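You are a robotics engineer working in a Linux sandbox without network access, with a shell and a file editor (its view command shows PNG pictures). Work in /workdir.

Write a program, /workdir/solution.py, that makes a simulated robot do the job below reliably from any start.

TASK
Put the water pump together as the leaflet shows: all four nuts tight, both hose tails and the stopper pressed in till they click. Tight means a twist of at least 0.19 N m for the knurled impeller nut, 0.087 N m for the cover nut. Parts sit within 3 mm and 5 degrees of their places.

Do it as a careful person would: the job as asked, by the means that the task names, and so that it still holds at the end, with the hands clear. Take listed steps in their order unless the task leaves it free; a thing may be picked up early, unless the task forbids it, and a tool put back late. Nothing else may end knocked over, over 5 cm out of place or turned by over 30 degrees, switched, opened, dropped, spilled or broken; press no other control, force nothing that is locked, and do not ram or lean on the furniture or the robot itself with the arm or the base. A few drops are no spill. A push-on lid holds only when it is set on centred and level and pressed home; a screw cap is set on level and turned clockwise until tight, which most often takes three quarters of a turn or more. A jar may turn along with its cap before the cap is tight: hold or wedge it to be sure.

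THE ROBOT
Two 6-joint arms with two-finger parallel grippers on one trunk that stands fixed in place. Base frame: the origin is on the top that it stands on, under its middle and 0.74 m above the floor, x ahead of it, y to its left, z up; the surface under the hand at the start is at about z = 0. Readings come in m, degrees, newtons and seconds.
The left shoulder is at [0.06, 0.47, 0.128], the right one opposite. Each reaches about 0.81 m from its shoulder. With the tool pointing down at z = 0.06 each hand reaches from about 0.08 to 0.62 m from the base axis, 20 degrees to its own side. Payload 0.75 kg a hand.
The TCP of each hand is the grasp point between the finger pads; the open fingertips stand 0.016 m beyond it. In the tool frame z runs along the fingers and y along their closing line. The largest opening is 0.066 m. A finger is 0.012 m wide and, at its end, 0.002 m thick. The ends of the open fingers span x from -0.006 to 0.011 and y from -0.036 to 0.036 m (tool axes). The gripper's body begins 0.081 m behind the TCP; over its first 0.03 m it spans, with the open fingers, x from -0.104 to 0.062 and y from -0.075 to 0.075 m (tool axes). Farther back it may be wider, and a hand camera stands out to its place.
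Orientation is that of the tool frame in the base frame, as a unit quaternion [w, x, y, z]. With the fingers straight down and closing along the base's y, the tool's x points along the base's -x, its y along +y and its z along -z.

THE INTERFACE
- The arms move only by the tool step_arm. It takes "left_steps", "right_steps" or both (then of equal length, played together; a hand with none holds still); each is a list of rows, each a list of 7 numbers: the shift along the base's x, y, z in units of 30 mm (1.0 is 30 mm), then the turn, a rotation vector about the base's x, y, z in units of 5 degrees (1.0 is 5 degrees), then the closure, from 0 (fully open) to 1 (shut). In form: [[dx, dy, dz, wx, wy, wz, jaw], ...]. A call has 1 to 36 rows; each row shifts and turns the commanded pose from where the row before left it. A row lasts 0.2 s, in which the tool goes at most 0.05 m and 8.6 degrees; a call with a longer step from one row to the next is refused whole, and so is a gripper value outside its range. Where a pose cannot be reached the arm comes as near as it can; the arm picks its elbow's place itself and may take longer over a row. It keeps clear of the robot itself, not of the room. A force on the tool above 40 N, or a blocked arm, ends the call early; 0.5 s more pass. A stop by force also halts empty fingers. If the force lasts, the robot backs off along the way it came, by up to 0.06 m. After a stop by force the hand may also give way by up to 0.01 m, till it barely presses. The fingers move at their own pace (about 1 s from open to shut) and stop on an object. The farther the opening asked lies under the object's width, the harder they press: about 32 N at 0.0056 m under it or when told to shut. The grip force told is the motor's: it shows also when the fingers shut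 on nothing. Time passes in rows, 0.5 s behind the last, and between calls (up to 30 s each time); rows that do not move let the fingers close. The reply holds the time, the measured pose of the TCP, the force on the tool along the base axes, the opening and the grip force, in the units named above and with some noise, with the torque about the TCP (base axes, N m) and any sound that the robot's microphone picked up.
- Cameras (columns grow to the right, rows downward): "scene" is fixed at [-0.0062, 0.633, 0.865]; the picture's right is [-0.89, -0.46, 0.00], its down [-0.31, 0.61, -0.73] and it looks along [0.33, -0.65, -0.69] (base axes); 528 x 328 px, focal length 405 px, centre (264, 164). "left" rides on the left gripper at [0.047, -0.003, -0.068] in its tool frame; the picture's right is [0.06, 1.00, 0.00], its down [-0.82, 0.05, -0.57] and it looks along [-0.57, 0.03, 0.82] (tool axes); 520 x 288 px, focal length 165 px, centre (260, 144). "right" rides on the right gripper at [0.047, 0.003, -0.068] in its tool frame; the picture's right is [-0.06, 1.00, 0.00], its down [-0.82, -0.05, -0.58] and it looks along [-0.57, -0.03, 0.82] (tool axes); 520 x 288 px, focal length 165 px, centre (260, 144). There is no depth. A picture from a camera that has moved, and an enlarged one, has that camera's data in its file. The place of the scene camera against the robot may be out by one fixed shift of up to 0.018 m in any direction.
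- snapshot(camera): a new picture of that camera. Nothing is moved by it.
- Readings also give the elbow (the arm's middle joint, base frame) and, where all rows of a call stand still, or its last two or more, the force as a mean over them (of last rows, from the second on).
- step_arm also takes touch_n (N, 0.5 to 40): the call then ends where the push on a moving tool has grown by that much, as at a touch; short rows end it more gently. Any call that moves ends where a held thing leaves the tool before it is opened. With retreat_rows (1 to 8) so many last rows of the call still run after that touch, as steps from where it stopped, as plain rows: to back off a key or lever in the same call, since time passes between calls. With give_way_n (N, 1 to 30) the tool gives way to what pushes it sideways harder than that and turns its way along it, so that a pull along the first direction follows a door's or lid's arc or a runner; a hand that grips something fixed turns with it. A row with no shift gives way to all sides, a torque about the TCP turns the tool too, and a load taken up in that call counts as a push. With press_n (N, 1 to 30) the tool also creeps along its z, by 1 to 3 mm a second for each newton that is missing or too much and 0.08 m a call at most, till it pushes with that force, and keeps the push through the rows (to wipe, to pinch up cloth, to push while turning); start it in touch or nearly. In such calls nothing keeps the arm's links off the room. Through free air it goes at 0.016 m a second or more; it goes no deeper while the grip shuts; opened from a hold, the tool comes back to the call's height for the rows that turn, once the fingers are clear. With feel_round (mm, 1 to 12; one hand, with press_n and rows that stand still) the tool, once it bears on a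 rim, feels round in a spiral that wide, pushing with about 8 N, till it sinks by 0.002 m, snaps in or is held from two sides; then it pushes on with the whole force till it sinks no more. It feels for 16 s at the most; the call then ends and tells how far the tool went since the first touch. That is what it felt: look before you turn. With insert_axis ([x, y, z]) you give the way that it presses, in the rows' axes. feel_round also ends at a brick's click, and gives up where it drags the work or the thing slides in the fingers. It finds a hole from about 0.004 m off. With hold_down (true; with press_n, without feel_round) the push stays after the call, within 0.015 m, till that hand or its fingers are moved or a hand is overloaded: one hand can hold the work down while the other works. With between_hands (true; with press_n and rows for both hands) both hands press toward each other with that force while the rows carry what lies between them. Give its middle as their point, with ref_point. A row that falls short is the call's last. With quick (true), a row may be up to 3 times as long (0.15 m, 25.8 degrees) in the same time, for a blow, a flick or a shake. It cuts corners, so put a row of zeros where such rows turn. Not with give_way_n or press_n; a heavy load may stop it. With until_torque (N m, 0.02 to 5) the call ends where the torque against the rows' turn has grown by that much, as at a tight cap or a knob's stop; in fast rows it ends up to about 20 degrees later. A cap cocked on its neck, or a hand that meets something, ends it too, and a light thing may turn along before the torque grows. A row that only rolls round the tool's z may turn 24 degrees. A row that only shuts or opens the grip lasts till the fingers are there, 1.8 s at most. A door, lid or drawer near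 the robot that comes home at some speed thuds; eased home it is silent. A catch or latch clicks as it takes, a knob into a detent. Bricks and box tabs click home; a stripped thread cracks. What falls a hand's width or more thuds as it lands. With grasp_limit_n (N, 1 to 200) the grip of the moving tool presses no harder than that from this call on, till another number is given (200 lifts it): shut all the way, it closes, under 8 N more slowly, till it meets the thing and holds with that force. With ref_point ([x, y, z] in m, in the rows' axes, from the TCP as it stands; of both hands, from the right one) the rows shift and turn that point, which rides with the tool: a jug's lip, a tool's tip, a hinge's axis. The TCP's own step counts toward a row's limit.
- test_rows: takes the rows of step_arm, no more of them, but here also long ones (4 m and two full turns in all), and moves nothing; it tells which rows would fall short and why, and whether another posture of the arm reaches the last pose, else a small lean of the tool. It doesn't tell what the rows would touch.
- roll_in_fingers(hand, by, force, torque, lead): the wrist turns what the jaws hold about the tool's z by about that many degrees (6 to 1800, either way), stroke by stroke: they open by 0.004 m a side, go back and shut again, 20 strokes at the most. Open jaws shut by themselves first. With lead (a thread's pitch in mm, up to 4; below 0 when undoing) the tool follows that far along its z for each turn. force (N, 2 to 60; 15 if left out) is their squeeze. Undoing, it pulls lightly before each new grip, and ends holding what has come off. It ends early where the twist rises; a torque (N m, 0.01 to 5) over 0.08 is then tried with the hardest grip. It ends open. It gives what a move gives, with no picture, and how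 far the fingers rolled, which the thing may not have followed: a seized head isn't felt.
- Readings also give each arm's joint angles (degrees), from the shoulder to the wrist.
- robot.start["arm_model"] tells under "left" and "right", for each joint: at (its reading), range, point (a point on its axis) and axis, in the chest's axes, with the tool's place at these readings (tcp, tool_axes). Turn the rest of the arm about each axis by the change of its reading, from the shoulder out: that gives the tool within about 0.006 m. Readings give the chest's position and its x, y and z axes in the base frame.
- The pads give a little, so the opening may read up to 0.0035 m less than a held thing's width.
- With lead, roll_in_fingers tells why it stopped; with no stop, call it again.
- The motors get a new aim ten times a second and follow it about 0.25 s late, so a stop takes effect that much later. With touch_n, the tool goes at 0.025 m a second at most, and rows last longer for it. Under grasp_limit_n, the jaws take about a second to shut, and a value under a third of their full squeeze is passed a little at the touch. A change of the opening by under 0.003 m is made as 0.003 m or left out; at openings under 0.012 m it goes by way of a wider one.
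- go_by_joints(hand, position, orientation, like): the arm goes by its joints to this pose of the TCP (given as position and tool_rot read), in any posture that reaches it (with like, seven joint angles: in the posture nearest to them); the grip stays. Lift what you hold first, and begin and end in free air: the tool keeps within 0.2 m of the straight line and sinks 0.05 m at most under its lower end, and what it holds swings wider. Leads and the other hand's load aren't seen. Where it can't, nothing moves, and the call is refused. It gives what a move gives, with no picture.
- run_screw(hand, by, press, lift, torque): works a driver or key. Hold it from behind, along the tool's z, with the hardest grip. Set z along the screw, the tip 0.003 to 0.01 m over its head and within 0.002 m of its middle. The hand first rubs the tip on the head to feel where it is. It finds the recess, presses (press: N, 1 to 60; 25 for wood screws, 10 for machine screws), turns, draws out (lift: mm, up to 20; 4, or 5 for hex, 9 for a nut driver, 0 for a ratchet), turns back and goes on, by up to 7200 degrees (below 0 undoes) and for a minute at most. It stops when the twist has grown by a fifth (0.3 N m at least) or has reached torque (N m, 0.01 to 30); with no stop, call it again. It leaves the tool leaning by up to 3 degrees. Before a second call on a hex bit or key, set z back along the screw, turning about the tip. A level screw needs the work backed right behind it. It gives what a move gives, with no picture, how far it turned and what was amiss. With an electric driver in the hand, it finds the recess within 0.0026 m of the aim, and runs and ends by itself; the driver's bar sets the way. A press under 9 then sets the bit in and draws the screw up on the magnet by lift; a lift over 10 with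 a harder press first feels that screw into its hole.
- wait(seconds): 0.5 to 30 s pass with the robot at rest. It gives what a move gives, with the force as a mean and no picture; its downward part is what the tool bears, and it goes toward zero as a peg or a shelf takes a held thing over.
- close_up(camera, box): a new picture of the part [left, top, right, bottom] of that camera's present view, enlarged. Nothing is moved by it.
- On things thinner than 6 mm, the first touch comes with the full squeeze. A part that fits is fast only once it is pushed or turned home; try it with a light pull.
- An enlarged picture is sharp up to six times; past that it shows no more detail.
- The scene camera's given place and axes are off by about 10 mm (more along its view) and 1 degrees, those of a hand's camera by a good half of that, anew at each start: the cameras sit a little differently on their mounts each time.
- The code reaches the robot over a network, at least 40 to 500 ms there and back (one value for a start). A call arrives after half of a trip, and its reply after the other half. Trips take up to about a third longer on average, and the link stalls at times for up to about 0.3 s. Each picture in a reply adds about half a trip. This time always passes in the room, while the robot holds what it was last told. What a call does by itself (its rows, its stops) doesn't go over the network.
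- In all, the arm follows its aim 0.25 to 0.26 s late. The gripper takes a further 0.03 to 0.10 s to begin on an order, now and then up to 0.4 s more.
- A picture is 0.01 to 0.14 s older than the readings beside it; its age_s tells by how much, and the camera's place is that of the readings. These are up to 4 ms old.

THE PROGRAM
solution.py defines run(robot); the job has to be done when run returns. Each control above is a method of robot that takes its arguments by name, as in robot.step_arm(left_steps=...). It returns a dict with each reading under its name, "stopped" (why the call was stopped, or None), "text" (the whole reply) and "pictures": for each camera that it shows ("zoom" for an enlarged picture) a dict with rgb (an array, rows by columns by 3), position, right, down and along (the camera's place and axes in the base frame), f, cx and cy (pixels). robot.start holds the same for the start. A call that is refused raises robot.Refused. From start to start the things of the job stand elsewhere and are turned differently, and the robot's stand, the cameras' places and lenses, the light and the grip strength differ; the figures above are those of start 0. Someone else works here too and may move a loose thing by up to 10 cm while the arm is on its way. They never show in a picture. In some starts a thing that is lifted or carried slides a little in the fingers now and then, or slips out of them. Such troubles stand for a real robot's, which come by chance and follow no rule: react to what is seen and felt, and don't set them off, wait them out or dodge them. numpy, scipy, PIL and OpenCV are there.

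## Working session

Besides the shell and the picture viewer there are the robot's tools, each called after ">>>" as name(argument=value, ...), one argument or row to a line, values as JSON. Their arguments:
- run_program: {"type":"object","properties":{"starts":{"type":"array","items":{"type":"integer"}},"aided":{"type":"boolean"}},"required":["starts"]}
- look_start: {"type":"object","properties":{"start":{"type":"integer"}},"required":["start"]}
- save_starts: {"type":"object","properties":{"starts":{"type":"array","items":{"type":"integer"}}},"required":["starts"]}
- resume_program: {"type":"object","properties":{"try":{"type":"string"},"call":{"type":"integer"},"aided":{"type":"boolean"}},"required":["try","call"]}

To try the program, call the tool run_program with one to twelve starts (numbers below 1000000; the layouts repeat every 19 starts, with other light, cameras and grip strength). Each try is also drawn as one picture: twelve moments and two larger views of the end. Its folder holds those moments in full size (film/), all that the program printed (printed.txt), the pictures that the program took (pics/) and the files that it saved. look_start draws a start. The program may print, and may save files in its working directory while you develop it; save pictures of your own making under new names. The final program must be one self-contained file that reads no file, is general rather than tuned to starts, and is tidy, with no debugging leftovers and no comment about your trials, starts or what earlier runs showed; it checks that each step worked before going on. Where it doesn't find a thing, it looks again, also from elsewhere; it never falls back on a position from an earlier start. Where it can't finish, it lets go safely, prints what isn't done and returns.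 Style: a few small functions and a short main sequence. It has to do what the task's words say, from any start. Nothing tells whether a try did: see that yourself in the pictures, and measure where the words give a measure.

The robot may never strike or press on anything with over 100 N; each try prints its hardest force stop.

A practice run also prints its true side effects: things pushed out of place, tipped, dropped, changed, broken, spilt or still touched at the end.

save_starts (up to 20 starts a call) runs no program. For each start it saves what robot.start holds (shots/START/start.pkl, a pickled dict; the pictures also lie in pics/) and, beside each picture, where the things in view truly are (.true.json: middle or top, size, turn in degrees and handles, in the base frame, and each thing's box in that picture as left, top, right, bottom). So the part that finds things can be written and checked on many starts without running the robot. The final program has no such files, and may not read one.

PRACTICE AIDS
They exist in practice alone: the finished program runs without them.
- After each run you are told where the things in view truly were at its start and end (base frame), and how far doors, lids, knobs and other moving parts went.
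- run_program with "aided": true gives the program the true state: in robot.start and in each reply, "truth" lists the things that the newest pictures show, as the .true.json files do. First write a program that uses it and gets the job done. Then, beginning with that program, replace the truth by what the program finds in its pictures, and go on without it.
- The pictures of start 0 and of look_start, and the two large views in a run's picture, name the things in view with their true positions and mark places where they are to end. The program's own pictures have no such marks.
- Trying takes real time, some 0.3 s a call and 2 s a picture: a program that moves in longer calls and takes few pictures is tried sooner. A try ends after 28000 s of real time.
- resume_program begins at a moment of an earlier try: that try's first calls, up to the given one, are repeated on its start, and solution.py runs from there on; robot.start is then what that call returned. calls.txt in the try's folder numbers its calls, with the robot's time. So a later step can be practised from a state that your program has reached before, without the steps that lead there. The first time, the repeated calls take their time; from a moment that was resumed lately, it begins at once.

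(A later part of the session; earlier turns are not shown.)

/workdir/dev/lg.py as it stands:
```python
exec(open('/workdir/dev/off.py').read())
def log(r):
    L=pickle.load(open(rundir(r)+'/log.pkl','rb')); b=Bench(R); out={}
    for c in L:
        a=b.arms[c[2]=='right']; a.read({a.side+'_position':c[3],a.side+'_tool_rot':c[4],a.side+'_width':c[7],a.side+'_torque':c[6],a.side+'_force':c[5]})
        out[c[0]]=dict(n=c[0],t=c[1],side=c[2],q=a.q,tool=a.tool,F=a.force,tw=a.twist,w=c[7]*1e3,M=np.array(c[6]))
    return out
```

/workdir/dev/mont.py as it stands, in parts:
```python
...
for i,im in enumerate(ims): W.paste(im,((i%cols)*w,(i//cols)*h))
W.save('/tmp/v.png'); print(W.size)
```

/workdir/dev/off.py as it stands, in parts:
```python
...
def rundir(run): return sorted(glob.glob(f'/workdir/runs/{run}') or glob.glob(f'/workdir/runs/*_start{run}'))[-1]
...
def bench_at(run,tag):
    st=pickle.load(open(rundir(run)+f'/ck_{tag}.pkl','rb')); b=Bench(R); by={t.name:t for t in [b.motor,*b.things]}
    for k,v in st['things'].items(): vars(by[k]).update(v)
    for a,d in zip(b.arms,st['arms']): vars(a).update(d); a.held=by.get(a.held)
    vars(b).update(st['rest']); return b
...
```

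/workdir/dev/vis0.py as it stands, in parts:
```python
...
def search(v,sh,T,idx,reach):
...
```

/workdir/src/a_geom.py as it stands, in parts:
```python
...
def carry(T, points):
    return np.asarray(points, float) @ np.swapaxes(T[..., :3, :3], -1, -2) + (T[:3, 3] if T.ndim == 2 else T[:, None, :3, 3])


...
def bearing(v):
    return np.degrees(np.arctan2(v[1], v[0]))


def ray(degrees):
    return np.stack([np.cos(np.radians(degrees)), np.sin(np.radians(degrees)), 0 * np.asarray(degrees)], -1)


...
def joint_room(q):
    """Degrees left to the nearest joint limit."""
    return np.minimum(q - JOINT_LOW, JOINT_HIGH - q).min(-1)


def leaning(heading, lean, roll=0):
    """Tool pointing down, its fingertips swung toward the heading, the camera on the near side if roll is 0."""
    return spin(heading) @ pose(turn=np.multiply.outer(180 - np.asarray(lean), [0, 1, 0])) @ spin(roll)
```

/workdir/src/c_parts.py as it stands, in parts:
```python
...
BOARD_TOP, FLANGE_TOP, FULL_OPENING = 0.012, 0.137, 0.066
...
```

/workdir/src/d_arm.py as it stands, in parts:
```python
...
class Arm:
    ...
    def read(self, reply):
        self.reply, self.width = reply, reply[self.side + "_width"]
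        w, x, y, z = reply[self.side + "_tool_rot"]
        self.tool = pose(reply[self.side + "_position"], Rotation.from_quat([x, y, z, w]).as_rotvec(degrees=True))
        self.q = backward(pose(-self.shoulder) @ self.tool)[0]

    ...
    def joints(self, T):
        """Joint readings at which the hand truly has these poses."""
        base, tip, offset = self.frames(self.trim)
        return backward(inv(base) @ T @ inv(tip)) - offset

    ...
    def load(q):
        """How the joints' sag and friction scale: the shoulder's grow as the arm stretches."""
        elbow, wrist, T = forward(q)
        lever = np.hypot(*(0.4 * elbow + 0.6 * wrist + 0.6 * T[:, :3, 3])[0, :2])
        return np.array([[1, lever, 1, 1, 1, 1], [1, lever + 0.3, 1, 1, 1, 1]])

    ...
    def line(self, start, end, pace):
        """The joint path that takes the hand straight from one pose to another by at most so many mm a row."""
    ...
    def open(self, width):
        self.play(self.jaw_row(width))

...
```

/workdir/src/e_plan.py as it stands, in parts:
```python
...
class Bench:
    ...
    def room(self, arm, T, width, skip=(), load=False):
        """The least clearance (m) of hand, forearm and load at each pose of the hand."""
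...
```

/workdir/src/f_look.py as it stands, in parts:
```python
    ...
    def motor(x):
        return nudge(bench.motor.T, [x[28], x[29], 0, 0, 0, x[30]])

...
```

```bash
cd /workdir && grep -hE "STOP|TEXT" runs/044_*/trace.txt | sed -E 's/^ *[0-9]+ +//; s/[0-9.]+/N/g' | cut -c1-230 | sort | uniq -c | sort -rn | head -20; cat dev/off.py; cat dev/plantest.py
```

```text
     11 STOP step_arm stopped in row N (left hand): the force on the tool passed its limit at N N (the readings are from after the stop); the commanded pose is now the measured one
      4 STOP step_arm stopped in row N (right hand): the held thing left the tool; the commanded pose is now the measured one
      4 STOP step_arm stopped in row N (left hand): the held thing left the tool; the commanded pose is now the measured one
      4 STOP step_arm stopped in row N (left hand): the arm was blocked; the commanded pose is now the measured one
      3 STOP step_arm stopped in row N (right hand): the force on the tool passed its limit at N N (the readings are from after the stop); the commanded pose is now the measured one
      1 TEXT right hand out of reach, approached as far as the arm can: row N (row N: joint N at its end (N is at the shoulder); short by N m and N degrees) []
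      1 TEXT heard: thud ['heard', 'stops so far']
import glob
for f in sorted(glob.glob('/workdir/src/*.py')): exec(open(f).read())
exec(open('/workdir/dev/tools.py').read())
def rundir(run): return sorted(glob.glob(f'/workdir/runs/{run}') or glob.glob(f'/workdir/runs/*_start{run}'))[-1]
class shots(dict):
    def __init__(self,run):
        for f in sorted(glob.glob(rundir(run)+'/shots?.pkl')): self.update({s['n']:s for s in pickle.load(open(f,'rb'))})
    def __getitem__(self,n):
        s=dict(self.get(n)); s['rgb']=cv2.imdecode(s['jpg'],1)[...,::-1].copy(); v=View(s,s['T'],s['fingers']); v.rec=s; v.screens=[(globals()[k],T) for k,T in s.get('screens',[])]; return v
exec(open('/workdir/dev/start0.py').read()); np.set_printoptions(precision=2,suppress=True,linewidth=170)
class R: start=START0
def bench_at(run,tag):
    st=pickle.load(open(rundir(run)+f'/ck_{tag}.pkl','rb')); b=Bench(R); by={t.name:t for t in [b.motor,*b.things]}
    for k,v in st['things'].items(): vars(by[k]).update(v)
    for a,d in zip(b.arms,st['arms']): vars(a).update(d); a.held=by.get(a.held)
    vars(b).update(st['rest']); return b
def ck(run,tag): return pickle.load(open(f'/workdir/runs/{run}/ck_{tag}.pkl','rb'))
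def survey_data(run):
    d=pickle.load(open(f'/workdir/runs/{run}/survey.pkl','rb')); V=[]
    for o in d['views']:
        o['rgb']=cv2.imdecode(o['jpg'],1); v=View(o,o['T'],o['fingers']); v.kind=o['kind']; v.truth=o.get('truth'); v.of=o.get('of'); v.side=o['side']; v.run=run; V.append(v)
    return d,V
RUNS=[f'042_start{i}' for i in range(20,32) if i!=27]
exec(open('dev/off.py').read())
exec(open('dev/dbg.py').read().split('class Counted')[0])
class R: start=START0
TN={'ceramic ring':'ceramic seal ring','shaft seal':'sprung shaft seal','impeller':'brass impeller','impeller nut':'knurled impeller nut','gasket':'pump gasket','cover':'pump cover','cover nut':'cover nut','black hose tail':'black hose tail','orange hose tail':'orange hose tail','stopper':'priming stopper','strainer':'inlet strainer'}
TR=pickle.load(open('dev/truths.pkl','rb'))
def setup(k):
    b=Bench(R); truth=list(TR[k]); m=[t for t in truth if t['name']=='pump motor'][0]['centre']
    b.motor.T=pose([m[0],m[1],FLANGE_TOP]); b.site=pose([m[0],m[1],0]); b.board=(b.site,(0.145,0,0),(0.275,0.35,BOARD_TOP)); b.leaflet=(b.site@pose([.218,.13,BOARD_TOP],[0,24,0]),(0.1,0,0.15),(0.1,0.22,0.16))
    g=np.array(list(product(np.arange(-.128,.2,.004),np.arange(-.348,.35,.004),[1.]))); b.ground=g
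    B=[(0.07+x,0.245+y,0.018,0.006) for x in(-.03,.03) for y in np.arange(-.06,.061,.006)]+[(0.17,y,0.027,0.016) for y in np.arange(-.175,-.09,.01)]+[(0.17,y,0.02,0.008) for y in np.arange(-.31,-.18,.008)]
    b.balls=np.array(B)+[m[0],m[1],0,0]
    for th in b.things:
        c=[t for t in truth if t['name']==TN[th.name.rstrip('123 ')]]
        if not c: continue
        t=c[0]; truth.remove(t)
        Rr=spin(t['yaw']+90)@pose(turn=[0,t['tilt'],0]); th.T=pose(t['centre'])@Rr@pose(-th.shape.middle)
        if 5<t['tilt']<80:
            c=np.array(t['centre'])-[m[0],m[1],0]; out=np.array([-1,0,0.]) if abs(c[0]+.13)<abs(abs(c[1])-.35) else np.array([0,np.sign(c[1]),0.])
            if t['tilt']<60: th.T=pose(t['centre'])@pose(turn=np.cross(UP,out)*t['tilt'])@spin(t['yaw']+90)@pose(-th.shape.middle)
    return b
def job(k):
    b=setup(k); s='%2d '%k
    for th in b.things:
        t0=time.time()
        if th.T is not None:
          try:
            for leg in range(4):
                a,ap,g,op,spot=plan(b,th,0); s+=f"{'E'*int(abs(g[2,1])>.7)}{'n'*int(op-th.span(g)<.01)}{'s'*int(not np.allclose(ap,g))}{a.side[0]}{angle((th.T@g)[:3,2],-UP):.0f}/{angle(((th.place if spot is None else spot)@g)[:3,2],-UP):.0f}"
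                if spot is None: break
                th.T=spot; s+='>'
          except Failed as e: s+='FAIL'
        if time.time()-t0>8: s+=f'({time.time()-t0:.0f}s)'
        s+=' | '; th.T=th.place; th.mounted=True
    print(s,flush=True)
if __name__=='__main__':
    cv2.setNumThreads(1)
    from multiprocessing import Pool
    Pool(2).map(job,[int(a) for a in sys.argv[1:]] or range(19),1)
```

```bash
cd /workdir && grep -ln "roll_in_fingers" dev/*.py dev/src_old/* runs/*/calls.txt 2>/dev/null | head -20; grep -h "roll_in_fingers" runs/*/calls.txt | head; ls runs/044_start45; sed -n 1,8p runs/044_start45/calls.txt | cut -c1-200
```

```text
runs/027_start0/calls.txt
194 367.7 s roll_in_fingers
197 419.8 s roll_in_fingers
200 422.4 s roll_in_fingers
calls.txt
ck_0.pkl
ck_1.pkl
ck_2.pkl
ck_3.pkl
ck_4.pkl
ck_5.pkl
ck_6.pkl
ck_7.pkl
ck_cal.pkl
film
film.png
log.pkl
pics
printed.txt
shots0.pkl
solution.py
trace.txt
1 4.4 s step_arm
2 5.2 s go_by_joints
3 6.8 s step_arm
4 6.8 s close_up
5 8.5 s step_arm
6 8.6 s close_up
7 13.7 s step_arm
8 14.5 s go_by_joints
```

```bash
cd /workdir && cat > /tmp/a.py <<'E'
exec(open('dev/lg.py').read())
import sys
L=log(sys.argv[1]); a,b=int(sys.argv[2]),int(sys.argv[3]); st=int(sys.argv[4])
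p0=None
for n in range(a,b,st):
    if n in L:
        c=L[n]; p=carry(c['tool'],[0,0,.016])*1e3
        if p0 is None: p0=p; q0=c['q']
        print(n,'%.0f'%c['t'],np.round(p-p0,1),np.round(c['q']-q0,1),'F',np.round(c['F']),'tw %.2f w %.1f'%(c['tw'],c['w']))
E
W=200 dev/tr 47 700 860 arrive | head -30; python3 /tmp/a.py 47 715 790 2
```

```text
 701 touch_down l 2.7 184.6/0 181.1/0 180.2/1 178.7/2
 702 sight l cover nut 1 24 0.60 [0 0 -0.2 0.1 0] true[-3 -1 1] tilt 179/0
 702 probe l cover nut 1 [0 -0.1 0] True [0.1 -0.9 -3.3 0.3 0.9] F[-1.8 1.2 2.2]
 703 release l
 706 secure cover nut 1
 706 inspect cover nut 1
 709 sight l cover 24 0.84 [-0.1 0 -0.2 -0.2 0.1] true[-2 -2 0] tilt 0/0
 710 height_over_seat l cover nut 1 0.88 [0 -1.7 5.6 -0.3 0.3] true[-2 -1 1] tilt 180/0
 710 screw cover nut 1
 713 sight l cover 24 0.89 [0 0.1 0.5 0.1 0] true[-2 -2 0] tilt 0/0
 715 height_over_seat l cover nut 1 0.66 [0.3 -1.1 5.1 0.4 -0.2] true[-2 -1 1] tilt 180/0
 748 tighten l cover nut 1 0.0165 48
 847 = True -6 1 3 4 1 3 2 4 -1 1 3 0 4 7 -3 2 0 1 2 4 4 2 -3 1 0 4 3 5 -6 1 1 4 -1 4 3 -3 4 0 5 0 2 -3 1 -4 2 -1 3 -1 6 -4 4 -1 4 4 0 6 -3 5 1 0 2 2 3 -1 4 3 6 1 3 2 0 4 -1 0 -1 0 0 -4 1 1 5 8 11 22 
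 848 = True
 848 inspect cover nut 1
 851 sight l cover 24 0.82 [-0.6 0.4 -0.4 -0.1 0.1] true[-3 -1 0] tilt 0/0
 852 height_over_seat l cover nut 1 0.64 [0.1 -1.3 0 0.2 0.2] true[-3 -1 1] tilt 180/0
 852 CK 7 t 1909.7 real 4231
 852 #### cover nut 2
 852 plan cover nut 2 0 right lean 45/45 tip [0 0 11] open 24 RELAY [252.2 25.4 12]
 852 pick cover nut 2
 856 sight r cover nut 2 24 0.74 [-1.1 0.7 0 -0.4 0.7] true[-2 -2 1] tilt 90/89
 858 sight r cover nut 2 24 0.72 [0.4 0.2 0.4 -0.3 0.6] true[-3 -2 1] tilt 90/90
717 1660 [0. 0. 0.] [0. 0. 0. 0. 0. 0.] F [-5.  5.  1.] tw 0.01 w 16.9
719 1666 [ -6.2  -6.1 -22.7] [-0.7  1.7  1.9 -0.9 -1.5 -0.6] F [ 4. -4.  1.] tw -0.02 w 17.0
721 1673 [ -4.3  -7.9 -15.4] [-0.9  1.9  0.  -0.4 -0.3 -1. ] F [ 9. -7.  4.] tw -0.02 w 17.0
723 1679 [ -5.   -7.1 -11. ] [-0.9  1.6 -0.3 -0.4  0.2 -1.2] F [ 2. -2.  1.] tw -0.00 w 17.0
725 1684 [ -5.3  -9.1 -10.8] [-1.1  1.5 -0.2 -0.4 -0.2 21.9] F [-2. -2.  0.] tw 0.21 w 9.9
727 1691 [ -4.4  -9.2 -10. ] [-1.1  1.4 -0.3 -0.4 -0.3 22. ] F [-6.  2. -2.] tw 0.13 w 9.9
729 1698 [-4.6 -9.3 -9.8] [-1.1  1.5 -0.4 -0.5 -0.1 22. ] F [ 0. -2.  0.] tw 0.10 w 9.7
731 1704 [-3.8 -9.4 -8.8] [-1.   1.6 -0.7 -0.5 -0.  22.2] F [-3.  0. -0.] tw 0.19 w 9.6
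733 1711 [-4.5 -9.1 -8.6] [-1.   1.6 -0.7 -0.6  0.1 22.1] F [ 5. -6.  3.] tw 0.11 w 9.6
735 1718 [ -4.1  -9.2 -10.1] [-0.9  1.4 -0.2 -0.6 -0.4 22.1] F [ 0. -2.  0.] tw 0.12 w 9.7
737 1725 [-4.5 -8.9 -9.8] [-1.   1.5 -0.4 -0.4 -0.1 22.5] F [ 7. -8.  4.] tw 0.14 w 9.6
739 1731 [-4.3 -9.  -9.6] [-1.   1.5 -0.5 -0.5 -0.1 22. ] F [-2. -1.  0.] tw 0.13 w 9.6
741 1738 [-4.5 -8.8 -9.9] [-1.   1.6 -0.5 -0.5 -0.  22.4] F [ 0. -2. -0.] tw 0.12 w 9.5
743 1745 [-5.  -8.6 -9.3] [-1.   1.5 -0.5 -0.6  0.2 22.2] F [-0. -1. -0.] tw 0.15 w 9.5
745 1751 [-4.5 -9.  -9.1] [-1.   1.6 -0.7 -0.5  0.1 22. ] F [ 1. -3. -0.] tw 0.10 w 9.3
747 1758 [-4.6 -9.2 -9.6] [-1.   1.6 -0.6 -0.5  0.  21.9] F [-5.  3. -0.] tw 0.06 w 9.3
749 1765 [-4.2 -7.2 -8.9] [ -0.9   1.5  -0.6  -0.2   0.3 -25.1] F [ 3. -2.  4.] tw -0.11 w 9.3
751 1767 [-4.  -7.7 -9. ] [-0.9  1.5 -0.6 -0.3  0.2 -9.5] F [ 4. -4.  4.] tw 0.07 w 9.1
753 1769 [-4.1 -8.5 -8.9] [-0.9  1.5 -0.6 -0.4  0.   6.5] F [ 4. -4.  1.] tw 0.07 w 9.1
755 1772 [-4.3 -9.1 -9.2] [-1.1  1.6 -0.7 -0.4  0.1 22.2] F [ 8. -8.  7.] tw 0.10 w 9.3
757 1775 [-4.1 -7.5 -8.6] [ -0.9   1.6  -0.8  -0.3   0.5 -17.5] F [-4.  1. -0.] tw 0.02 w 9.2
759 1778 [-4.3 -7.8 -8.8] [-0.9  1.4 -0.5 -0.4  0.1 -1.7] F [-3.  2. -0.] tw 0.07 w 9.1
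761 1780 [-4.4 -8.6 -8.7] [-1.   1.5 -0.7 -0.4  0.1 14.5] F [ 1. -1. -0.] tw 0.11 w 9.2
763 1784 [-4.  -7.1 -8.8] [ -0.9   1.5  -0.6  -0.1   0.2 -25.1] F [-2.  3.  1.] tw -0.02 w 9.2
765 1786 [-4.1 -7.7 -8.9] [-1.   1.5 -0.6 -0.2  0.2 -9.5] F [-6.  5. -0.] tw 0.00 w 9.1
767 1789 [-3.9 -8.3 -8.9] [-1.   1.5 -0.5 -0.3 -0.   6.3] F [ 3. -3.  2.] tw 0.09 w 9.1
769 1791 [-4.3 -8.8 -8.8] [-1.1  1.5 -0.6 -0.3  0.  22.2] F [ 5. -5.  3.] tw 0.09 w 9.3
771 1795 [-4.2 -7.4 -9.2] [ -1.    1.5  -0.6  -0.2   0.3 -17.3] F [ 2. -3. -1.] tw -0.01 w 9.2
773 1797 [-4.  -7.9 -9.1] [-1.   1.5 -0.6 -0.2  0.1 -1.4] F [-1. -0.  0.] tw 0.04 w 9.1
775 1799 [-4.1 -8.7 -9.4] [-1.   1.6 -0.7 -0.3  0.1 14.2] F [-3.  1. -1.] tw 0.11 w 9.2
777 1803 [-4.5 -7.1 -9.2] [ -1.    1.5  -0.6  -0.2   0.3 -25. ] F [1. 1. 1.] tw -0.08 w 9.3
779 1805 [-4.4 -7.6 -9.2] [-1.   1.5 -0.6 -0.1  0.2 -9.6] F [-4.  5. -0.] tw 0.02 w 9.1
781 1808 [-4.4 -8.2 -9.3] [-1.1  1.6 -0.6 -0.2  0.2  6.2] F [-1. -1.  0.] tw 0.06 w 9.1
783 1810 [-4.6 -8.9 -9.2] [-1.1  1.5 -0.5 -0.2 -0.  22.1] F [-3.  1.  1.] tw 0.09 w 9.3
785 1814 [-4.4 -7.5 -8.4] [ -1.1   1.7  -1.   -0.1   0.6 -17.4] F [-4.  1.  0.] tw 0.09 w 9.2
787 1816 [-4.5 -7.9 -8.8] [-1.   1.6 -0.7 -0.2  0.3 -1.6] F [ 6. -6.  7.] tw 0.10 w 9.1
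789 1819 [-4.5 -8.4 -8.8] [-1.1  1.5 -0.6 -0.1  0.1 14.5] F [ 6. -6.  4.] tw 0.11 w 9.2
```

```bash
cd /workdir && tail -c 3500 runs/027_start0/printed.txt; grep -n -B3 -A10 "roll_in_fingers" runs/027_start0/solution.py | cut -c1-220 | tail -40
```

```text
  173 knurled 0.81 [-0.5  0.2 -0.3  0.4  0.1 -0. ]
  174 motor 0.91 [ 0.1 -0.   0.1  0.1 -0.3  0.4]
[-0.   0.6  0.4  0.1  0.1  0. ]
[-0.4  0.  -2.3  0.   0.5  0.2] [-0.8, 1.9, 10.7]
  182 knurled seat 0.79 [-0.   0.   8.7 -0.1 -0.  -0. ]
8.697391467638427 [([0.33, -0.15, 0.186], 111.0, 0)]
CK kput call 183 t 323.7
[[ 49.6  23.   68.9   0.1  88.5 -30.3]]
[ 0.5  0.2 -1.4 -0.3  0.1  0. ]
CK kat call 193 t 342.2
['fingers rolled: 360.0', 'strokes: 3'] {'stopped': None, 't': 367.7, 'right_position': [0.3309, -0.1499, 0.202], 'right_tool_rot': [0.0, 0.764, 0.645, 0.003], 'right_force': [-1.7, -3.7, 0.5], 'right_mean force': [-1.74, -2.5, -0.25], 'right_torque': [-0.17, 0.12, 0.02], 'right_width': 0.0573, 'right_grip_force': 0.0, 'right_joint angles': [49.8, 11.5, 0.0, 80.1, 0.0, 88.0, 149.4], 'right_elbow': [0.1359, -0.38, 0.4101], 'fingers rolled': 360.0, 'strokes': 3}
[   1.6    9.6    1.7    0.8    0.7 -179.6] [([0.33, -0.15, 0.185], 107.0, 0)]
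  STOP 197 roll_in_fingers the grip shut on nothing
['fingers rolled: 0.0', 'strokes: 0', 'stopped: the grip shut on nothing'] {'stopped': 'the grip shut on nothing', 't': 419.8, 'right_position': [0.3311, -0.1495, 0.2081], 'right_tool_rot': [0.0, -0.19, 0.982, 0.003], 'right_force': [0.2, -0.4, 0.2], 'right_mean force': [-0.43, -0.05, -0.42], 'right_torque': [0.04, -0.04, -0.01], 'right_width': 0.0, 'right_grip_force': 19.0, 'right_joint angles': [49.6, 11.7, 0.0, 78.7, 0.3, 89.5, 27.7], 'right_elbow': [0.1371, -0.3792, 0.4101], 'fingers rolled': 0.0, 'strokes': 0}
[ -2.7   4.4   7.8   0.6   0.1 -58. ] [([0.33, -0.15, 0.185], 107.0, 0)]
  STOP 200 roll_in_fingers the jaws are shut, and hold nothing
['fingers rolled: 0.0', 'strokes: 0', 'stopped: the jaws are shut, and hold nothing'] {'stopped': 'the jaws are shut, and hold nothing', 't': 422.4, 'right_position': [0.3311, -0.1495, 0.2081], 'right_tool_rot': [0.0, -0.19, 0.982, 0.003], 'right_force': [-0.1, -0.3, -0.6], 'right_mean force': [-0.43, -0.39, -0.39], 'right_torque': [0.06, -0.11, 0.0], 'right_width': 0.0, 'right_grip_force': 18.5, 'right_joint angles': [49.6, 11.7, 0.0, 78.7, 0.3, 89.5, 27.7], 'right_elbow': [0.1371, -0.3792, 0.4101], 'fingers rolled': 0.0, 'strokes': 0}
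[ -2.7   4.4   7.8   0.6   0.1 -58. ] [([0.33, -0.15, 0.185], 107.0, 0)]
975-    q=a.joints(G); g=G[np.abs(q[:,5]+30).argmin()]; print(a.joints(g))
976-    a.open(0.036); b.go(a,rise(0.04)@g); a.glide(rise(0.02)@g,learn=.8); print(a.arrive(g)); checkpoint(b,'kat')
977-    for i in range(3):
978:        r=b.robot.roll_in_fingers(hand='right',by=360,force=15,torque=0.22,lead=1.25); a.read(r)
979-        print(extra(r),{k:v for k,v in r.items() if not k.startswith(('left','chest','text','pictures','truth'))})
980-        print(gap(g,a.hand),tru(b,TN['knurled']))
981-        look(b,a,th)
982-
```

```bash
cd /workdir && cat > /tmp/a.py <<'E'
exec(open('dev/lg.py').read())
import re
for s in (39,40,41,43,45,46,47,48):
    L=log(str(s)); T=open(rundir(str(s))+'/trace.txt').read().split('\n')
    for i,l in enumerate(T):
        if re.search(r'tighten [lr] ',l):
            a=int(l.split()[0]); e=next((x for x in T[i+1:] if ' = ' in x or 'SUMM' in x)); b=int(e.split()[0])
            out='';last=None
            for n in range(a+1,b+1):
                if n in L:
                    c=L[n]
                    if last is None or c['q'][5]<last+2: out+='|'
                    else: out+='%d '%round(c['tw']*100)
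                    last=c['q'][5]
            print(s,l.strip()[:40],e.split()[2],'...',out[-230:])
E
python3 /tmp/a.py
```

```text
39 429   tighten l impeller nut 0.031 64 True ... |5 4 3 4 7 5 6 7 |3 6 6 5 4 7 3 8 |7 19 22 35 53 |33 24 8 7 47 |40 6 17 28 -19 1 25 -5 ||||-1 |||||||||||||6 |33 23 10 -4 49 |39 24 14 -2 39 54 |41 24 16 3 25 47 |
39 491   tighten l impeller nut 0.031 64 True ... |33 23 10 -4 49 |39 24 14 -2 39 54 |41 24 16 3 25 47 |
39 1219   tighten l cover nut 2 0.0165 48 0:p1 ... |3 8 10 16 10 9 |1 1 11 10 10 13 |2 5 5 13 8 4 |3 5 11 2 9 5 
40 671   tighten r impeller nut 0.031 64 True ... |6 4 6 7 1 14 17 29 |15 8 38 56 |27 12 0 50 |27 19 -3 52 |
40 937   tighten r cover nut 1 0.0165 48 True ... |6 4 5 5 5 8 |2 6 7 2 7 6 |6 3 5 3 13 7 |7 3 4 5 5 1 |5 5 -1 3 4 |||-2 |||||||3 |||||||||4 |5 6 4 11 8 12 |3 7 8 9 10 10 |1 1 5 6 8 11 |-5 -1 5 9 9 8 |3 1 5 7 11 10 |4 6 10 22 27 |8 5 0 3 22 31 |11 10 8 1 9 31 |
40 997   tighten r cover nut 1 0.0165 48 True ... |5 6 4 11 8 12 |3 7 8 9 10 10 |1 1 5 6 8 11 |-5 -1 5 9 9 8 |3 1 5 7 11 10 |4 6 10 22 27 |8 5 0 3 22 31 |11 10 8 1 9 31 |
40 1170   tighten r cover nut 2 0.0165 48 0:p2 ... |-4 3 8 10 15 11 |1 0 13 11 13 16 |1 2 7 14 11 11 |-4 5 7 9 14 14 |-4 5 12 12 16 11 |0 0 7 11 11 12 |-2 -1 9 14 9 
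41 404   tighten l impeller nut 0.031 64 True ... |8 6 5 4 6 5 4 3 |8 3 3 2 5 6 5 1 |8 7 5 6 1 9 11 11 |22 37 41 |22 53 |3 52 0 
41 675   tighten l cover nut 1 0.0165 48 0:p1 ... 1 |19 19 14 11 10 5 |9 20 19 17 14 2 |4 20 15 13 11 11 |0 24 19 16 12 8 |-3 19 18 13 17 6 |-1 16 20 19 16 7 |-7 18 20 16 12 5 |-4 17 21 16 11 5 |-10 9 26 |-3 15 22 17 14 9 |-3 10 24 20 13 16 |-6 8 23 16 16 12 |-10 -1 23 17 20 11 |
41 1036   tighten l cover nut 2 0.0165 48 0:p1 ... 1 |19 19 14 11 10 5 |9 20 19 17 14 2 |4 20 15 13 11 11 |0 24 19 16 12 8 |-3 19 18 13 17 6 |-1 16 20 19 16 7 |-7 18 20 16 12 5 |-4 17 21 16 11 5 |-10 9 26 |-3 15 22 17 14 9 |-3 10 24 20 13 16 |-6 8 23 16 16 12 |-10 -1 23 17 20 11 |
43 979   tighten l impeller nut 0.031 64 True ... |2 6 3 2 -1 3 8 5 |5 5 9 7 4 5 10 7 |10 5 5 4 4 2 5 5 |3 3 3 7 11 24 30 45 |26 47 |26 44 6 
45 891   tighten l impeller nut 0.031 64 True ... |7 8 4 5 6 9 8 6 |4 4 6 9 3 4 4 7 |6 6 11 13 22 30 28 44 |20 49 |19 50 2 
45 1084   tighten l cover nut 1 0.0165 48 True ... 5 1 ||||||-2 |||1 ||-1 |||4 |-1 2 10 5 5 5 |2 5 8 6 12 7 |0 7 8 9 12 10 |3 2 7 12 6 9 |0 8 9 8 8 11 |6 4 8 6 12 19 |14 18 15 11 7 -5 |18 19 19 14 9 2 |19 19 17 13 12 6 |20 22 21 18 15 4 |15 23 20 18 13 5 |13 22 21 |13 26 |14 27 3 
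45 1227   tighten l cover nut 1 0.0165 48 True ... 5 1 ||||||-2 |||1 ||-1 |||4 |-1 2 10 5 5 5 |2 5 8 6 12 7 |0 7 8 9 12 10 |3 2 7 12 6 9 |0 8 9 8 8 11 |6 4 8 6 12 19 |14 18 15 11 7 -5 |18 19 19 14 9 2 |19 19 17 13 12 6 |20 22 21 18 15 4 |15 23 20 18 13 5 |13 22 21 |13 26 |14 27 3 
45 1284   tighten l cover nut 1 0.0165 48 True ... |-1 2 10 5 5 5 |2 5 8 6 12 7 |0 7 8 9 12 10 |3 2 7 12 6 9 |0 8 9 8 8 11 |6 4 8 6 12 19 |14 18 15 11 7 -5 |18 19 19 14 9 2 |19 19 17 13 12 6 |20 22 21 18 15 4 |15 23 20 18 13 5 |13 22 21 |13 26 |14 27 3 
46 433   tighten r impeller nut 0.031 64 True ... |4 7 6 7 8 6 4 6 |6 6 6 8 4 6 7 10 |6 8 5 9 7 8 9 9 |8 6 7 10 11 17 17 -1 |24 7 8 36 54 |38 24 15 -5 40 49 |47 3 
47 444   tighten l impeller nut 0.031 64 True ... |7 7 7 9 10 7 7 5 |6 4 5 2 4 5 10 4 |3 6 3 3 7 4 4 2 |7 5 8 6 13 17 15 -6 |24 13 -6 38 53 |42 31 14 -2 46 |43 3 
47 748   tighten l cover nut 1 0.0165 48 True ... |5 7 8 7 11 10 |2 4 7 7 11 12 |6 0 5 9 7 9 |-1 2 4 13 11 12 |4 2 9 6 10 9 |9 3 10 6 11 5 |-3 3 6 7 7 8 |6 2 7 11 9 13 |6 4 6 7 7 9 |5 6 11 7 11 11 |6 2 7 4 7 10 |3 6 6 14 19 27 |19 11 3 0 0 29 |13 13 10 4 -3 25 |
47 987   tighten l cover nut 2 0.0165 48 0:p1 ... |6 -1 5 2 3 8 |-3 3 3 6 3 7 |5 -3 2 11 10 4 |-3 5 4 5 9 8 |1 -2 8 9 11 13 |0 3 8 3 8 15 |3 3 7 12 10 13 |7 5 2 
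48 524   tighten r impeller nut 0.031 64 True ... |2 8 9 4 8 6 7 6 |7 5 7 2 8 5 6 2 |3 5 4 6 5 4 4 6 |3 7 6 -2 5 7 9 7 |9 26 30 48 |19 6 7 44 |25 15 5 41 51 |
```

```bash
cd /workdir && cat > /tmp/a.py <<'E'
exec(open('dev/off.py').read())
def vp(bench, arm, point, distance, leans, rolls, room=0.02):
    turn, lean, roll = np.array(list(product(range(-60, 61, 30), leans, rolls))).T
    T = leaning(bearing(point - arm.shoulder) + turn, lean, roll)
    T[:, :3, 3] = point - carry(T, [arm.lens[:3, 3]])[:, 0] - distance * (T[:, :3, :3] @ [-0.29, 0, 0.957])
    return T[(joint_room(arm.joints(T)) > 12) & (bench.room(arm, T, FULL_OPENING, load=True) > room)]
b=bench_at('43','0'); a=b.arms[0]; print(b.motor.T[:3,3],a.shoulder)
for ang in (-60,0):
  for r in (.11,.13,.15,.17,.19,.22):
    p=a.shoulder*[1,1,0]+ray(ang)*r+[0,0,.02]
    print(ang,r,[[len(vp(b,a,p,d,*o)) for d in (.16,.18,.21,.25,.29)] for o in (((0,15,30,45),range(-90,91,45)),((-30,-15,0,15,30,45),range(-135,136,45)))])
b=bench_at('48','4'); print(b.motor.T[:3,3])
for a in b.arms:
    p=b.motor.T[:3,3]
    print([[len(vp(b,a,p,d,*o)) for d in (.15,.17,.19,.21)] for o in (((0,15,30,45),range(-90,91,45)),((-30,-15,0,15,30,45),range(-135,136,45)))])
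E
OMP_NUM_THREADS=1 python3 /tmp/a.py
```

```text
[0.33 0.05 0.14] [0.06 0.47 0.13]
-60 0.11 [[0, 0, 0, 6, 10], [22, 29, 36, 54, 55]]
-60 0.13 [[0, 0, 0, 6, 15], [36, 39, 48, 73, 70]]
-60 0.15 [[0, 0, 2, 11, 21], [56, 58, 63, 84, 82]]
-60 0.17 [[0, 0, 3, 23, 35], [67, 67, 71, 101, 94]]
-60 0.19 [[22, 18, 16, 36, 43], [93, 89, 92, 115, 103]]
-60 0.22 [[53, 48, 43, 43, 56], [137, 129, 123, 126, 119]]
0 0.11 [[0, 0, 0, 6, 14], [22, 29, 36, 54, 59]]
0 0.13 [[0, 0, 0, 7, 17], [36, 39, 48, 73, 72]]
0 0.15 [[0, 0, 2, 11, 25], [56, 58, 63, 84, 86]]
0 0.17 [[0, 0, 3, 23, 36], [67, 67, 71, 101, 95]]
0 0.19 [[22, 18, 16, 36, 43], [93, 89, 92, 115, 103]]
0 0.22 [[53, 48, 43, 43, 56], [137, 129, 124, 127, 119]]
[ 0.33 -0.05  0.14]
[[0, 36, 40, 39], [0, 50, 52, 51]]
[[0, 81, 79, 69], [0, 108, 103, 92]]
```

```bash
cd /workdir && W=140 dev/tr 43 1062 1200 "sight|touch_down|come_clear|examine|recognise" | head -36; echo; W=140 dev/tr 39 548 745 "sight|touch_down|come_clear|examine|recognise" | head -30
```

```text
1065 height_over_seat l gasket 0.91 [-0.2 0.2 -0.5 -0.4 -0.4] true[-4 0 0] tilt 0/0
1065 CK 5 t 2216.6 real 3193
1065 #### cover
1065 plan cover 0 right lean 6/0 tip [0 0 56] open 74 RELAY [293.7 -215 12]
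1065 pick cover
1072 STOP step_arm stopped in row 7 (right hand): the force on the tool passed its limit at 53 N (the readings are from after the stop); the
1072 !! play Failed('the right arm was held up')
1077 sweep [294.5 -358.3 40.2]
1082 plan cover 0.333 right lean 6/0 tip [0 0 56] open 74 RELAY [295.1 -136.1 12]
1082 pick cover
1088 STOP step_arm stopped in row 8 (right hand): the force on the tool passed its limit at 47 N (the readings are from after the stop); the
1088 !! play Failed('the right arm was held up')
1093 sweep [294.5 -358.3 40.3]
1098 plan cover 0.667 right lean 19/15 tip [1 0 56.1] open 74 RELAY [446.9 -229.2 12]
1098 pick cover
1108 arrive r [-0.5 -0.3 0.2 -0.2 -0.1] x5
1109 shut r 200 61.6
1111 set_down r
1115 arrive r [-2.1 1.1 -2.2 -0.1 0.6] x3
1116 release r
1119 plan cover 0.667 right lean 0/0 tip [0 0 56] open 74 RELAY [279.6 -171.6 12]
1119 pick cover
1125 arrive r [-0.6 -0.1 0.6 -0.1 0.1] x1
1126 shut r 200 61.6
1128 set_down r
1130 arrive r [1.4 0.4 0.8 0.3 -0.3] x1
1133 release r
1136 plan cover 0.667 left lean 30/30 tip [2 0 56.5] open 74
1136 pick cover
1146 arrive l [0.4 0.4 -1.1 0.4 -0.1] x4
1147 shut l 200 61.6
1149 put_on l cover
1149 line_up l cover
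1150 STOP step_arm stopped in row 6 (left hand): the force on the tool passed its limit at 40 N (the readings are from after the stop); the 
1150 !! play Failed('the left arm was held up')
1151 set_down l

 549 height_over_seat l gasket 0.89 [0.1 0.7 -0.1 -0.2 0] true[-1 1 0] tilt 0/0
 549 CK 5 t 1159.0 real 2186
 549 #### cover
 549 plan cover 0 right lean 0/0 tip [0 0 56] open 74 RELAY [272.6 -124.8 12]
 549 pick cover
 557 arrive r [0.6 0.2 0 0 -0.2] x2
 558 shut r 200 61.6
 560 set_down r
 563 arrive r [0.6 1.3 -0.1 0.7 -0.1] x2
 567 release r
 570 plan cover 0 left lean 31/30 tip [2 0 56.5] open 74
 570 pick cover
 579 arrive l [0 -0.3 0.5 -0.1 -0.1] x3
 580 shut l 200 61.6
 582 put_on l cover
 582 line_up l cover
 583 STOP step_arm stopped in row 4 (left hand): the arm was blocked; the commanded pose is now the measured one
 583 !! play Failed('the left arm was held up')
 585 set_down l
 593 arrive l [-0.3 0 1.7 -0.3 -0.2] x6
 597 release l
 602 sweep [272.9 -126.8 47.1]
 607 plan cover 0.333 left lean 30/30 tip [2 0 56.5] open 74
 607 pick cover
 614 arrive l [-0.2 0.4 -0.6 -0.1 -0.1] x1
 615 shut l 200 61.6
 617 put_on l cover
 617 line_up l cover
 618 STOP step_arm stopped in row 5 (left hand): the arm was blocked; the commanded pose is now the measured one
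 618 !! play Failed('the left arm was held up')
```

```bash
cd /workdir && cat > /tmp/a.py <<'E'
exec(open('dev/off.py').read())
ims=[]
for s in (39,40,41,43,46,48):
    b=bench_at(str(s),'0'); im=np.zeros((330,650,3),np.uint8)
    P=lambda p:(int(325-p[1]*500),int(320-p[0]*500))
    for g in b.ground:
        p=carry(b.site,g*[1,1,0]); cv2.circle(im,P(p),1,(80,160,80) if g[2]>0 else (60,130,200),-1)
    for t in [b.motor,*b.things]:
        if t.T is not None: cv2.circle(im,P(t.middle),int(t.shape.radius*450),(255,255,255),1)
    for x in b.balls: cv2.circle(im,P(x),int(x[3]*500),(0,0,255),1)
    cv2.circle(im,P([0,0]),30,(255,255,0),1)
    for a in b.arms: cv2.circle(im,P(a.shoulder),54,(255,255,0),1); cv2.circle(im,P(a.shoulder),280,(255,0,255),1)
    T,m,h=b.leaflet; cv2.line(im,P(carry(T,[0,-h[1],0])),P(carry(T,[0,h[1],0])),(0,255,255),2)
    cv2.putText(im,str(s),(5,20),0,.6,(255,255,255)); ims.append(im)
cv2.imwrite('/tmp/v.png',np.vstack([np.hstack(ims[i:i+2]) for i in (0,2,4)]))
E
OMP_NUM_THREADS=1 python3 /tmp/a.py; python3 - <<'E'
import pickle
TR=pickle.load(open('/workdir/dev/truths.pkl','rb'))
for k in range(19):
    g=lambda n:[[round(x,2) for x in t['centre'][:2]] for t in TR[k] if t['name']==n]
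    print(k,g('pump motor'),g('pump cover'),end=' ; ')
print(set(t['name'] for t in TR[0]))
E
```

```text
0 [[0.33, -0.15]] [[0.36, -0.42]] ; 1 [[0.33, 0.05]] [[0.32, -0.24]] ; 2 [[0.33, -0.15]] [[0.35, -0.52]] ; 3 [[0.33, 0.05]] [[0.37, -0.27]] ; 4 [[0.33, 0.0]] [[0.37, -0.34]] ; 5 [[0.33, 0.05]] [[0.36, -0.31]] ; 6 [[0.28, 0.0]] [[0.21, -0.32]] ; 7 [[0.23, 0.0]] [[0.3, -0.26]] ; 8 [[0.28, 0.0]] [[0.35, -0.36]] ; 9 [[0.33, 0.15]] [[0.29, -0.22]] ; 10 [[0.33, -0.05]] [[0.36, -0.37]] ; 11 [[0.28, 0.0]] [[0.3, -0.31]] ; 12 [[0.28, -0.05]] [[0.33, -0.32]] ; 13 [[0.28, 0.05]] [[0.35, -0.2]] ; 14 [[0.28, 0.05]] [[0.35, -0.22]] ; 15 [[0.33, -0.05]] [[0.3, -0.34]] ; 16 [[0.33, 0.05]] [[0.19, -0.25]] ; 17 [[0.28, 0.0]] [[0.21, -0.33]] ; 18 [[0.28, 0.0]] [[0.35, -0.26]] ; {'pump cover', 'pump work board', 'sprung shaft seal', 'ceramic seal ring', 'black hose tail', 'knurled impeller nut', 'cover nut', 'orange hose tail', 'inlet strainer', 'priming stopper', 'pump motor', 'nut driver', 'pump gasket', 'brass impeller'}
```

View /tmp/v.png

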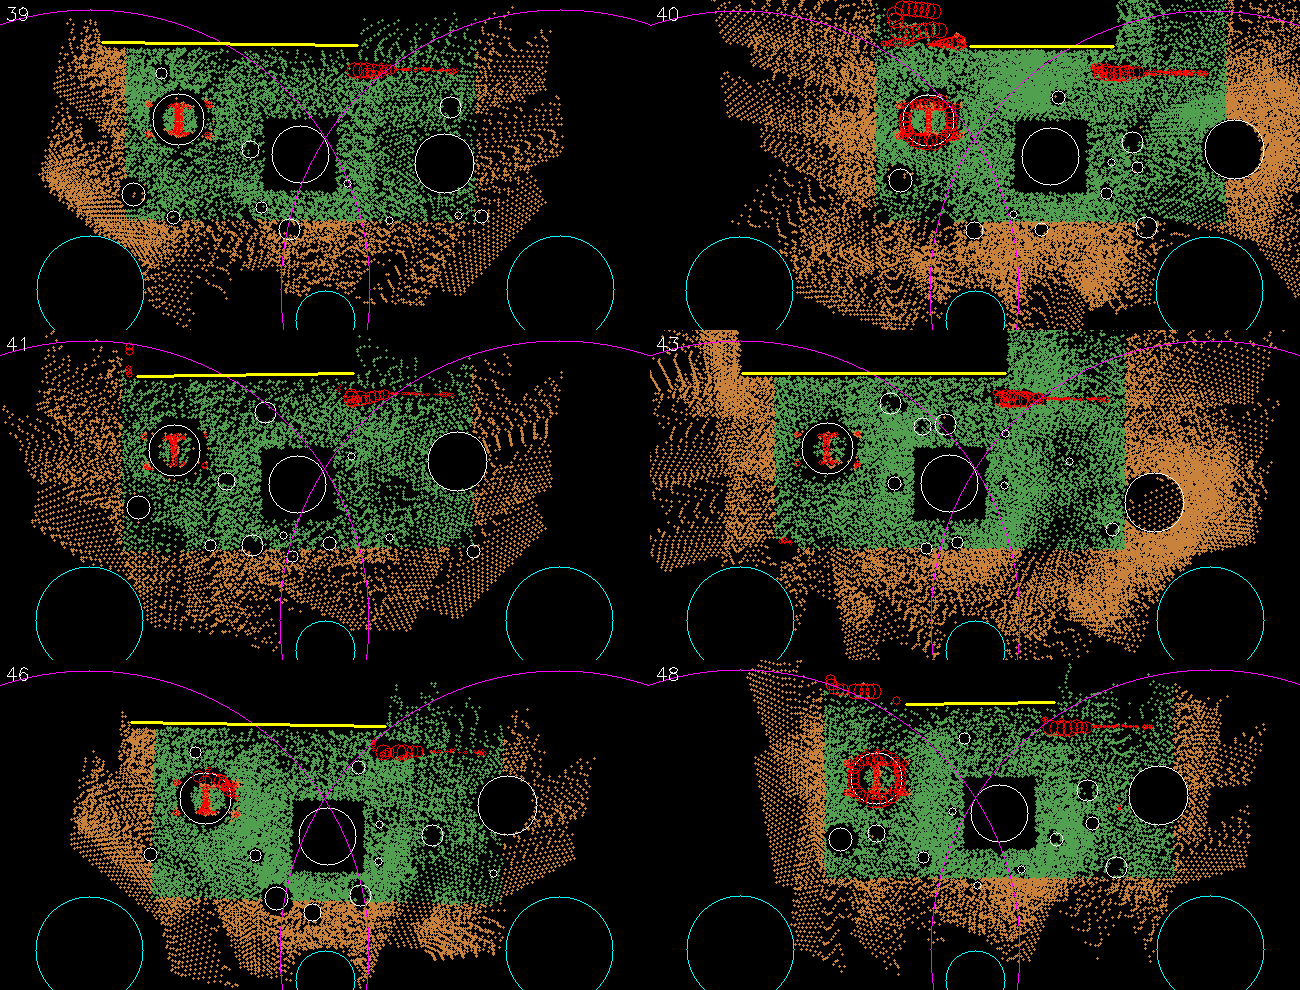

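```bash
cd /workdir && for s in 39 40 41 43 45 47 48; do grep -B4 "held thing left" runs/044_start$s/trace.txt | sed -E 's/ +/ /g' | cut -c1-75 | tr '\n' ';' | sed 's/--;/\n/g' | sed "s/^/$s /"; echo; done; cat runs/044_start48/printed.txt | cut -c1-300 | head; grep -n "examine" -A3 runs/044_start43/trace.txt | grep -i "impeller 0" | head -5
```

```text
39  390 sight l motor 24 0.93 [-0. -0.1 -0.2 0. -0.1] ; 392 height_over_seat l impeller nut 0.68 [-0.4 -0.6 8.4 0.1 -0.3] true[ 0 ; 395 arrive l [ 0.1 0.2 -0.5 0.2 0.1] x2; 429 tighten l impeller nut 0.031 64; 468 STOP step_arm stopped in row 2 (left hand): the held thing left the to;
39 1098 sight r cover nut 2 24 0.66 [ 0.5 0.4 0.7 -0.1 -0.2] true[ 0 -1 1] til;1100 sight r cover nut 2 24 0.68 [ 0.1 -0.3 -0.1 -0.1 -0.3] true[ 0 -1 1] t;1125 arrive r [ 6.4 8.5 1.5 1.7 -0.6] x25;1126 shut r 200 0.0;1127 STOP step_arm stopped in row 1 (right hand): the held thing left the t;
40  898 sight r cover 24 0.85 [ 0.3 -0.3 0. 0. 0.2] true[4 2 0] tilt 0/0; 900 height_over_seat r cover nut 1 0.73 [ 0.7 -0.8 5.5 -0.1 -0.4] true[3 3; 910 arrive r [-0.5 -0. 0.1 0.2 -0.5] x9; 937 tighten r cover nut 1 0.0165 48; 972 STOP step_arm stopped in row 1 (right hand): the held thing left the t;
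41  610 screw cover nut 1; 613 sight l cover 24 0.87 [ 0.5 2.4 0.4 0.1 -0.1] true[-2 -4 -1] tilt 0/0; 615 height_over_seat l cover nut 1 0.78 [ 1.2 -0.3 4.8 0.1 -0.3] true[-2 -; 626 arrive l [ 0.5 0.3 1.2 -0.2 -0.1] x10; 649 STOP step_arm stopped in row 9 (left hand): the held thing left the to;

45 1047 sight l cover 24 0.83 [ 0.3 0.3 -0.2 0.2 -0. ] true[6 1 0] tilt 0/0;1049 height_over_seat l cover nut 1 0.83 [ 0. -0.4 5.4 0.2 0.3] true[7 0 1];1057 arrive l [0. 0.3 1.4 0.2 0.2] x7;1084 tighten l cover nut 1 0.0165 48;1202 STOP step_arm stopped in row 2 (left hand): the held thing left the to;
45 1216 sight l cover 24 0.83 [ 0.2 -0.2 -0.1 0.1 -0. ] true[6 0 0] tilt 0/0;1218 height_over_seat l cover nut 1 0.85 [ 0.3 -0.9 0.9 -0.1 0.1] true[7 0 ;1226 arrive l [-0.1 -0.4 1.1 -0.1 0. ] x7;1227 tighten l cover nut 1 0.0165 48;1262 STOP step_arm stopped in row 2 (left hand): the held thing left the to;

48  398 sight r impeller nut 24 0.76 [-1.2 -1.9 0.2 2.2 1.9] true[-2 1 -1] til; 400 sight r impeller nut 24 0.77 [ 0.1 0.1 -0.9 0.6 0.3] true[-2 1 0] tilt; 405 arrive r [-0.1 0.1 -1. 0.2 0.1] x5; 406 shut r 200 23.2; 407 STOP step_arm stopped in row 8 (right hand): the held thing left the t;
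48  431 shut r 200 23.2; 433 sight r impeller nut 24 0.83 [ 0.2 0.1 -0.5 -0.5 0. ] true[-2 1 0] til; 433 put_on r impeller nut; 433 line_up r impeller nut; 434 STOP step_arm stopped in row 5 (right hand): the held thing left the t;
0:p1 1:k2p2P2!1 2:p1 3:k3p1s1!2 SKIP 4:p1!21 ABORT real 3455
```

```bash
cd /workdir && cat > /tmp/a.py <<'E'
exec(open('dev/lg.py').read())
for s in (39,40,41,43,45,47,48):
    L=log(str(s))
    for l in open(rundir(str(s))+'/calls.txt'):
        n=int(l.split()[0])
        if 'go_by' in l and n-1 in L and n in L: print(s,n,L[n]['side'][0],np.round(L[n]['q']-L[n-1]['q'],1),end=' ; ')
    print()
E
python3 /tmp/a.py | sed -E 's/ +/ /g; s/\[ /[/g; s/-?0\. /0 /g'
```

```text
39 2 l [-0.6 -0.1 0.7 0.4 -0.8 -0.6] ; 39 8 r [-0.3 0 0.3 -0.1 -0.4 0.1] ; 39 295 l [0.1 0.1 0 0 0.6 0.1] ; 39 476 l [-0.1 0 -0.1 0.3 -0.2 0.2] ; 39 587 l [0.2 0.1 0.7 -0.7 -0.7 1.3] ; 39 621 l [0 -0.1 -0.1 -0.3 -0.2 0.1] ; 39 658 l [0.1 -0.1 0.4 -0.3 -0.3 0.7] ; 39 694 l [0 0 0.4 0.2 -0.1 -0.1] ; 39 1134 r [0 0.1 1.1 0.2 -0.1 -0.1] ; 
40 2 l [0.2 0.1 0.2 0 -0.4 0 ] ; 40 8 r [0.4 -0.2 0.4 -0.5 -0.4 0.5] ; 40 531 r [0.5 0.3 -1. -0.1 -0.1 0.5] ; 40 980 r [0 -0.4 -0.1 0 0.1 0 ] ; 
41 2 l [-0.7 -0.1 1.1 1. -1.1 -1.2] ; 41 8 r [1.2 0 1.2 -1.4 -1.3 1.4] ; 41 657 l [0.2 -0.3 0.2 -0.8 -0.1 0.8] ; 
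43 2 l [-0.8 0.1 0.9 0.9 -0.9 -1.4] ; 43 8 r [-0.2 0.3 0 0.1 -0.1 -0.1] ; 43 470 l [0.5 0.1 -0.2 -0.1 0.7 0.1] ; 43 1079 r [0.3 0 -1.8 -0.6 0.5 0.2] ; 43 1095 r [-0.2 0.3 -1.4 0.1 0.1 -0.8] ; 43 1153 l [0 0 0.5 -0.1 0.7 0.1] ; 
45 2 l [-1.2 -0.1 1.4 1.1 -1.1 -1.4] ; 45 8 r [0.9 0 1.8 -1.4 -1.7 1.3] ; 45 804 r [0.3 0.2 -0.3 -0.5 -0.2 -0.1] ; 45 1210 l [0 -1.1 0.2 0.6 0.4 -0.5] ; 45 1270 l [0.1 -1.2 0.4 0 0 -0.5] ; 
47 2 l [-0.1 -0.1 0.3 0.3 -0.3 -0.3] ; 47 8 r [-0.2 0.1 0 0 0.4 0 ] ; 47 947 l [-0.4 -0.8 0.5 0.9 -0.6 -0.8] ; 
48 2 l [-0.8 -0.2 1.2 0.9 -1.1 -1. ] ; 48 8 r [0.6 0 0.9 -0.6 -0.6 1. ] ; 48 413 r [0.1 0.3 0 0.1 0.5 -0.1] ; 48 440 r [-0.5 0.7 -2.2 -0.1 0.9 -0.2] ; 
```

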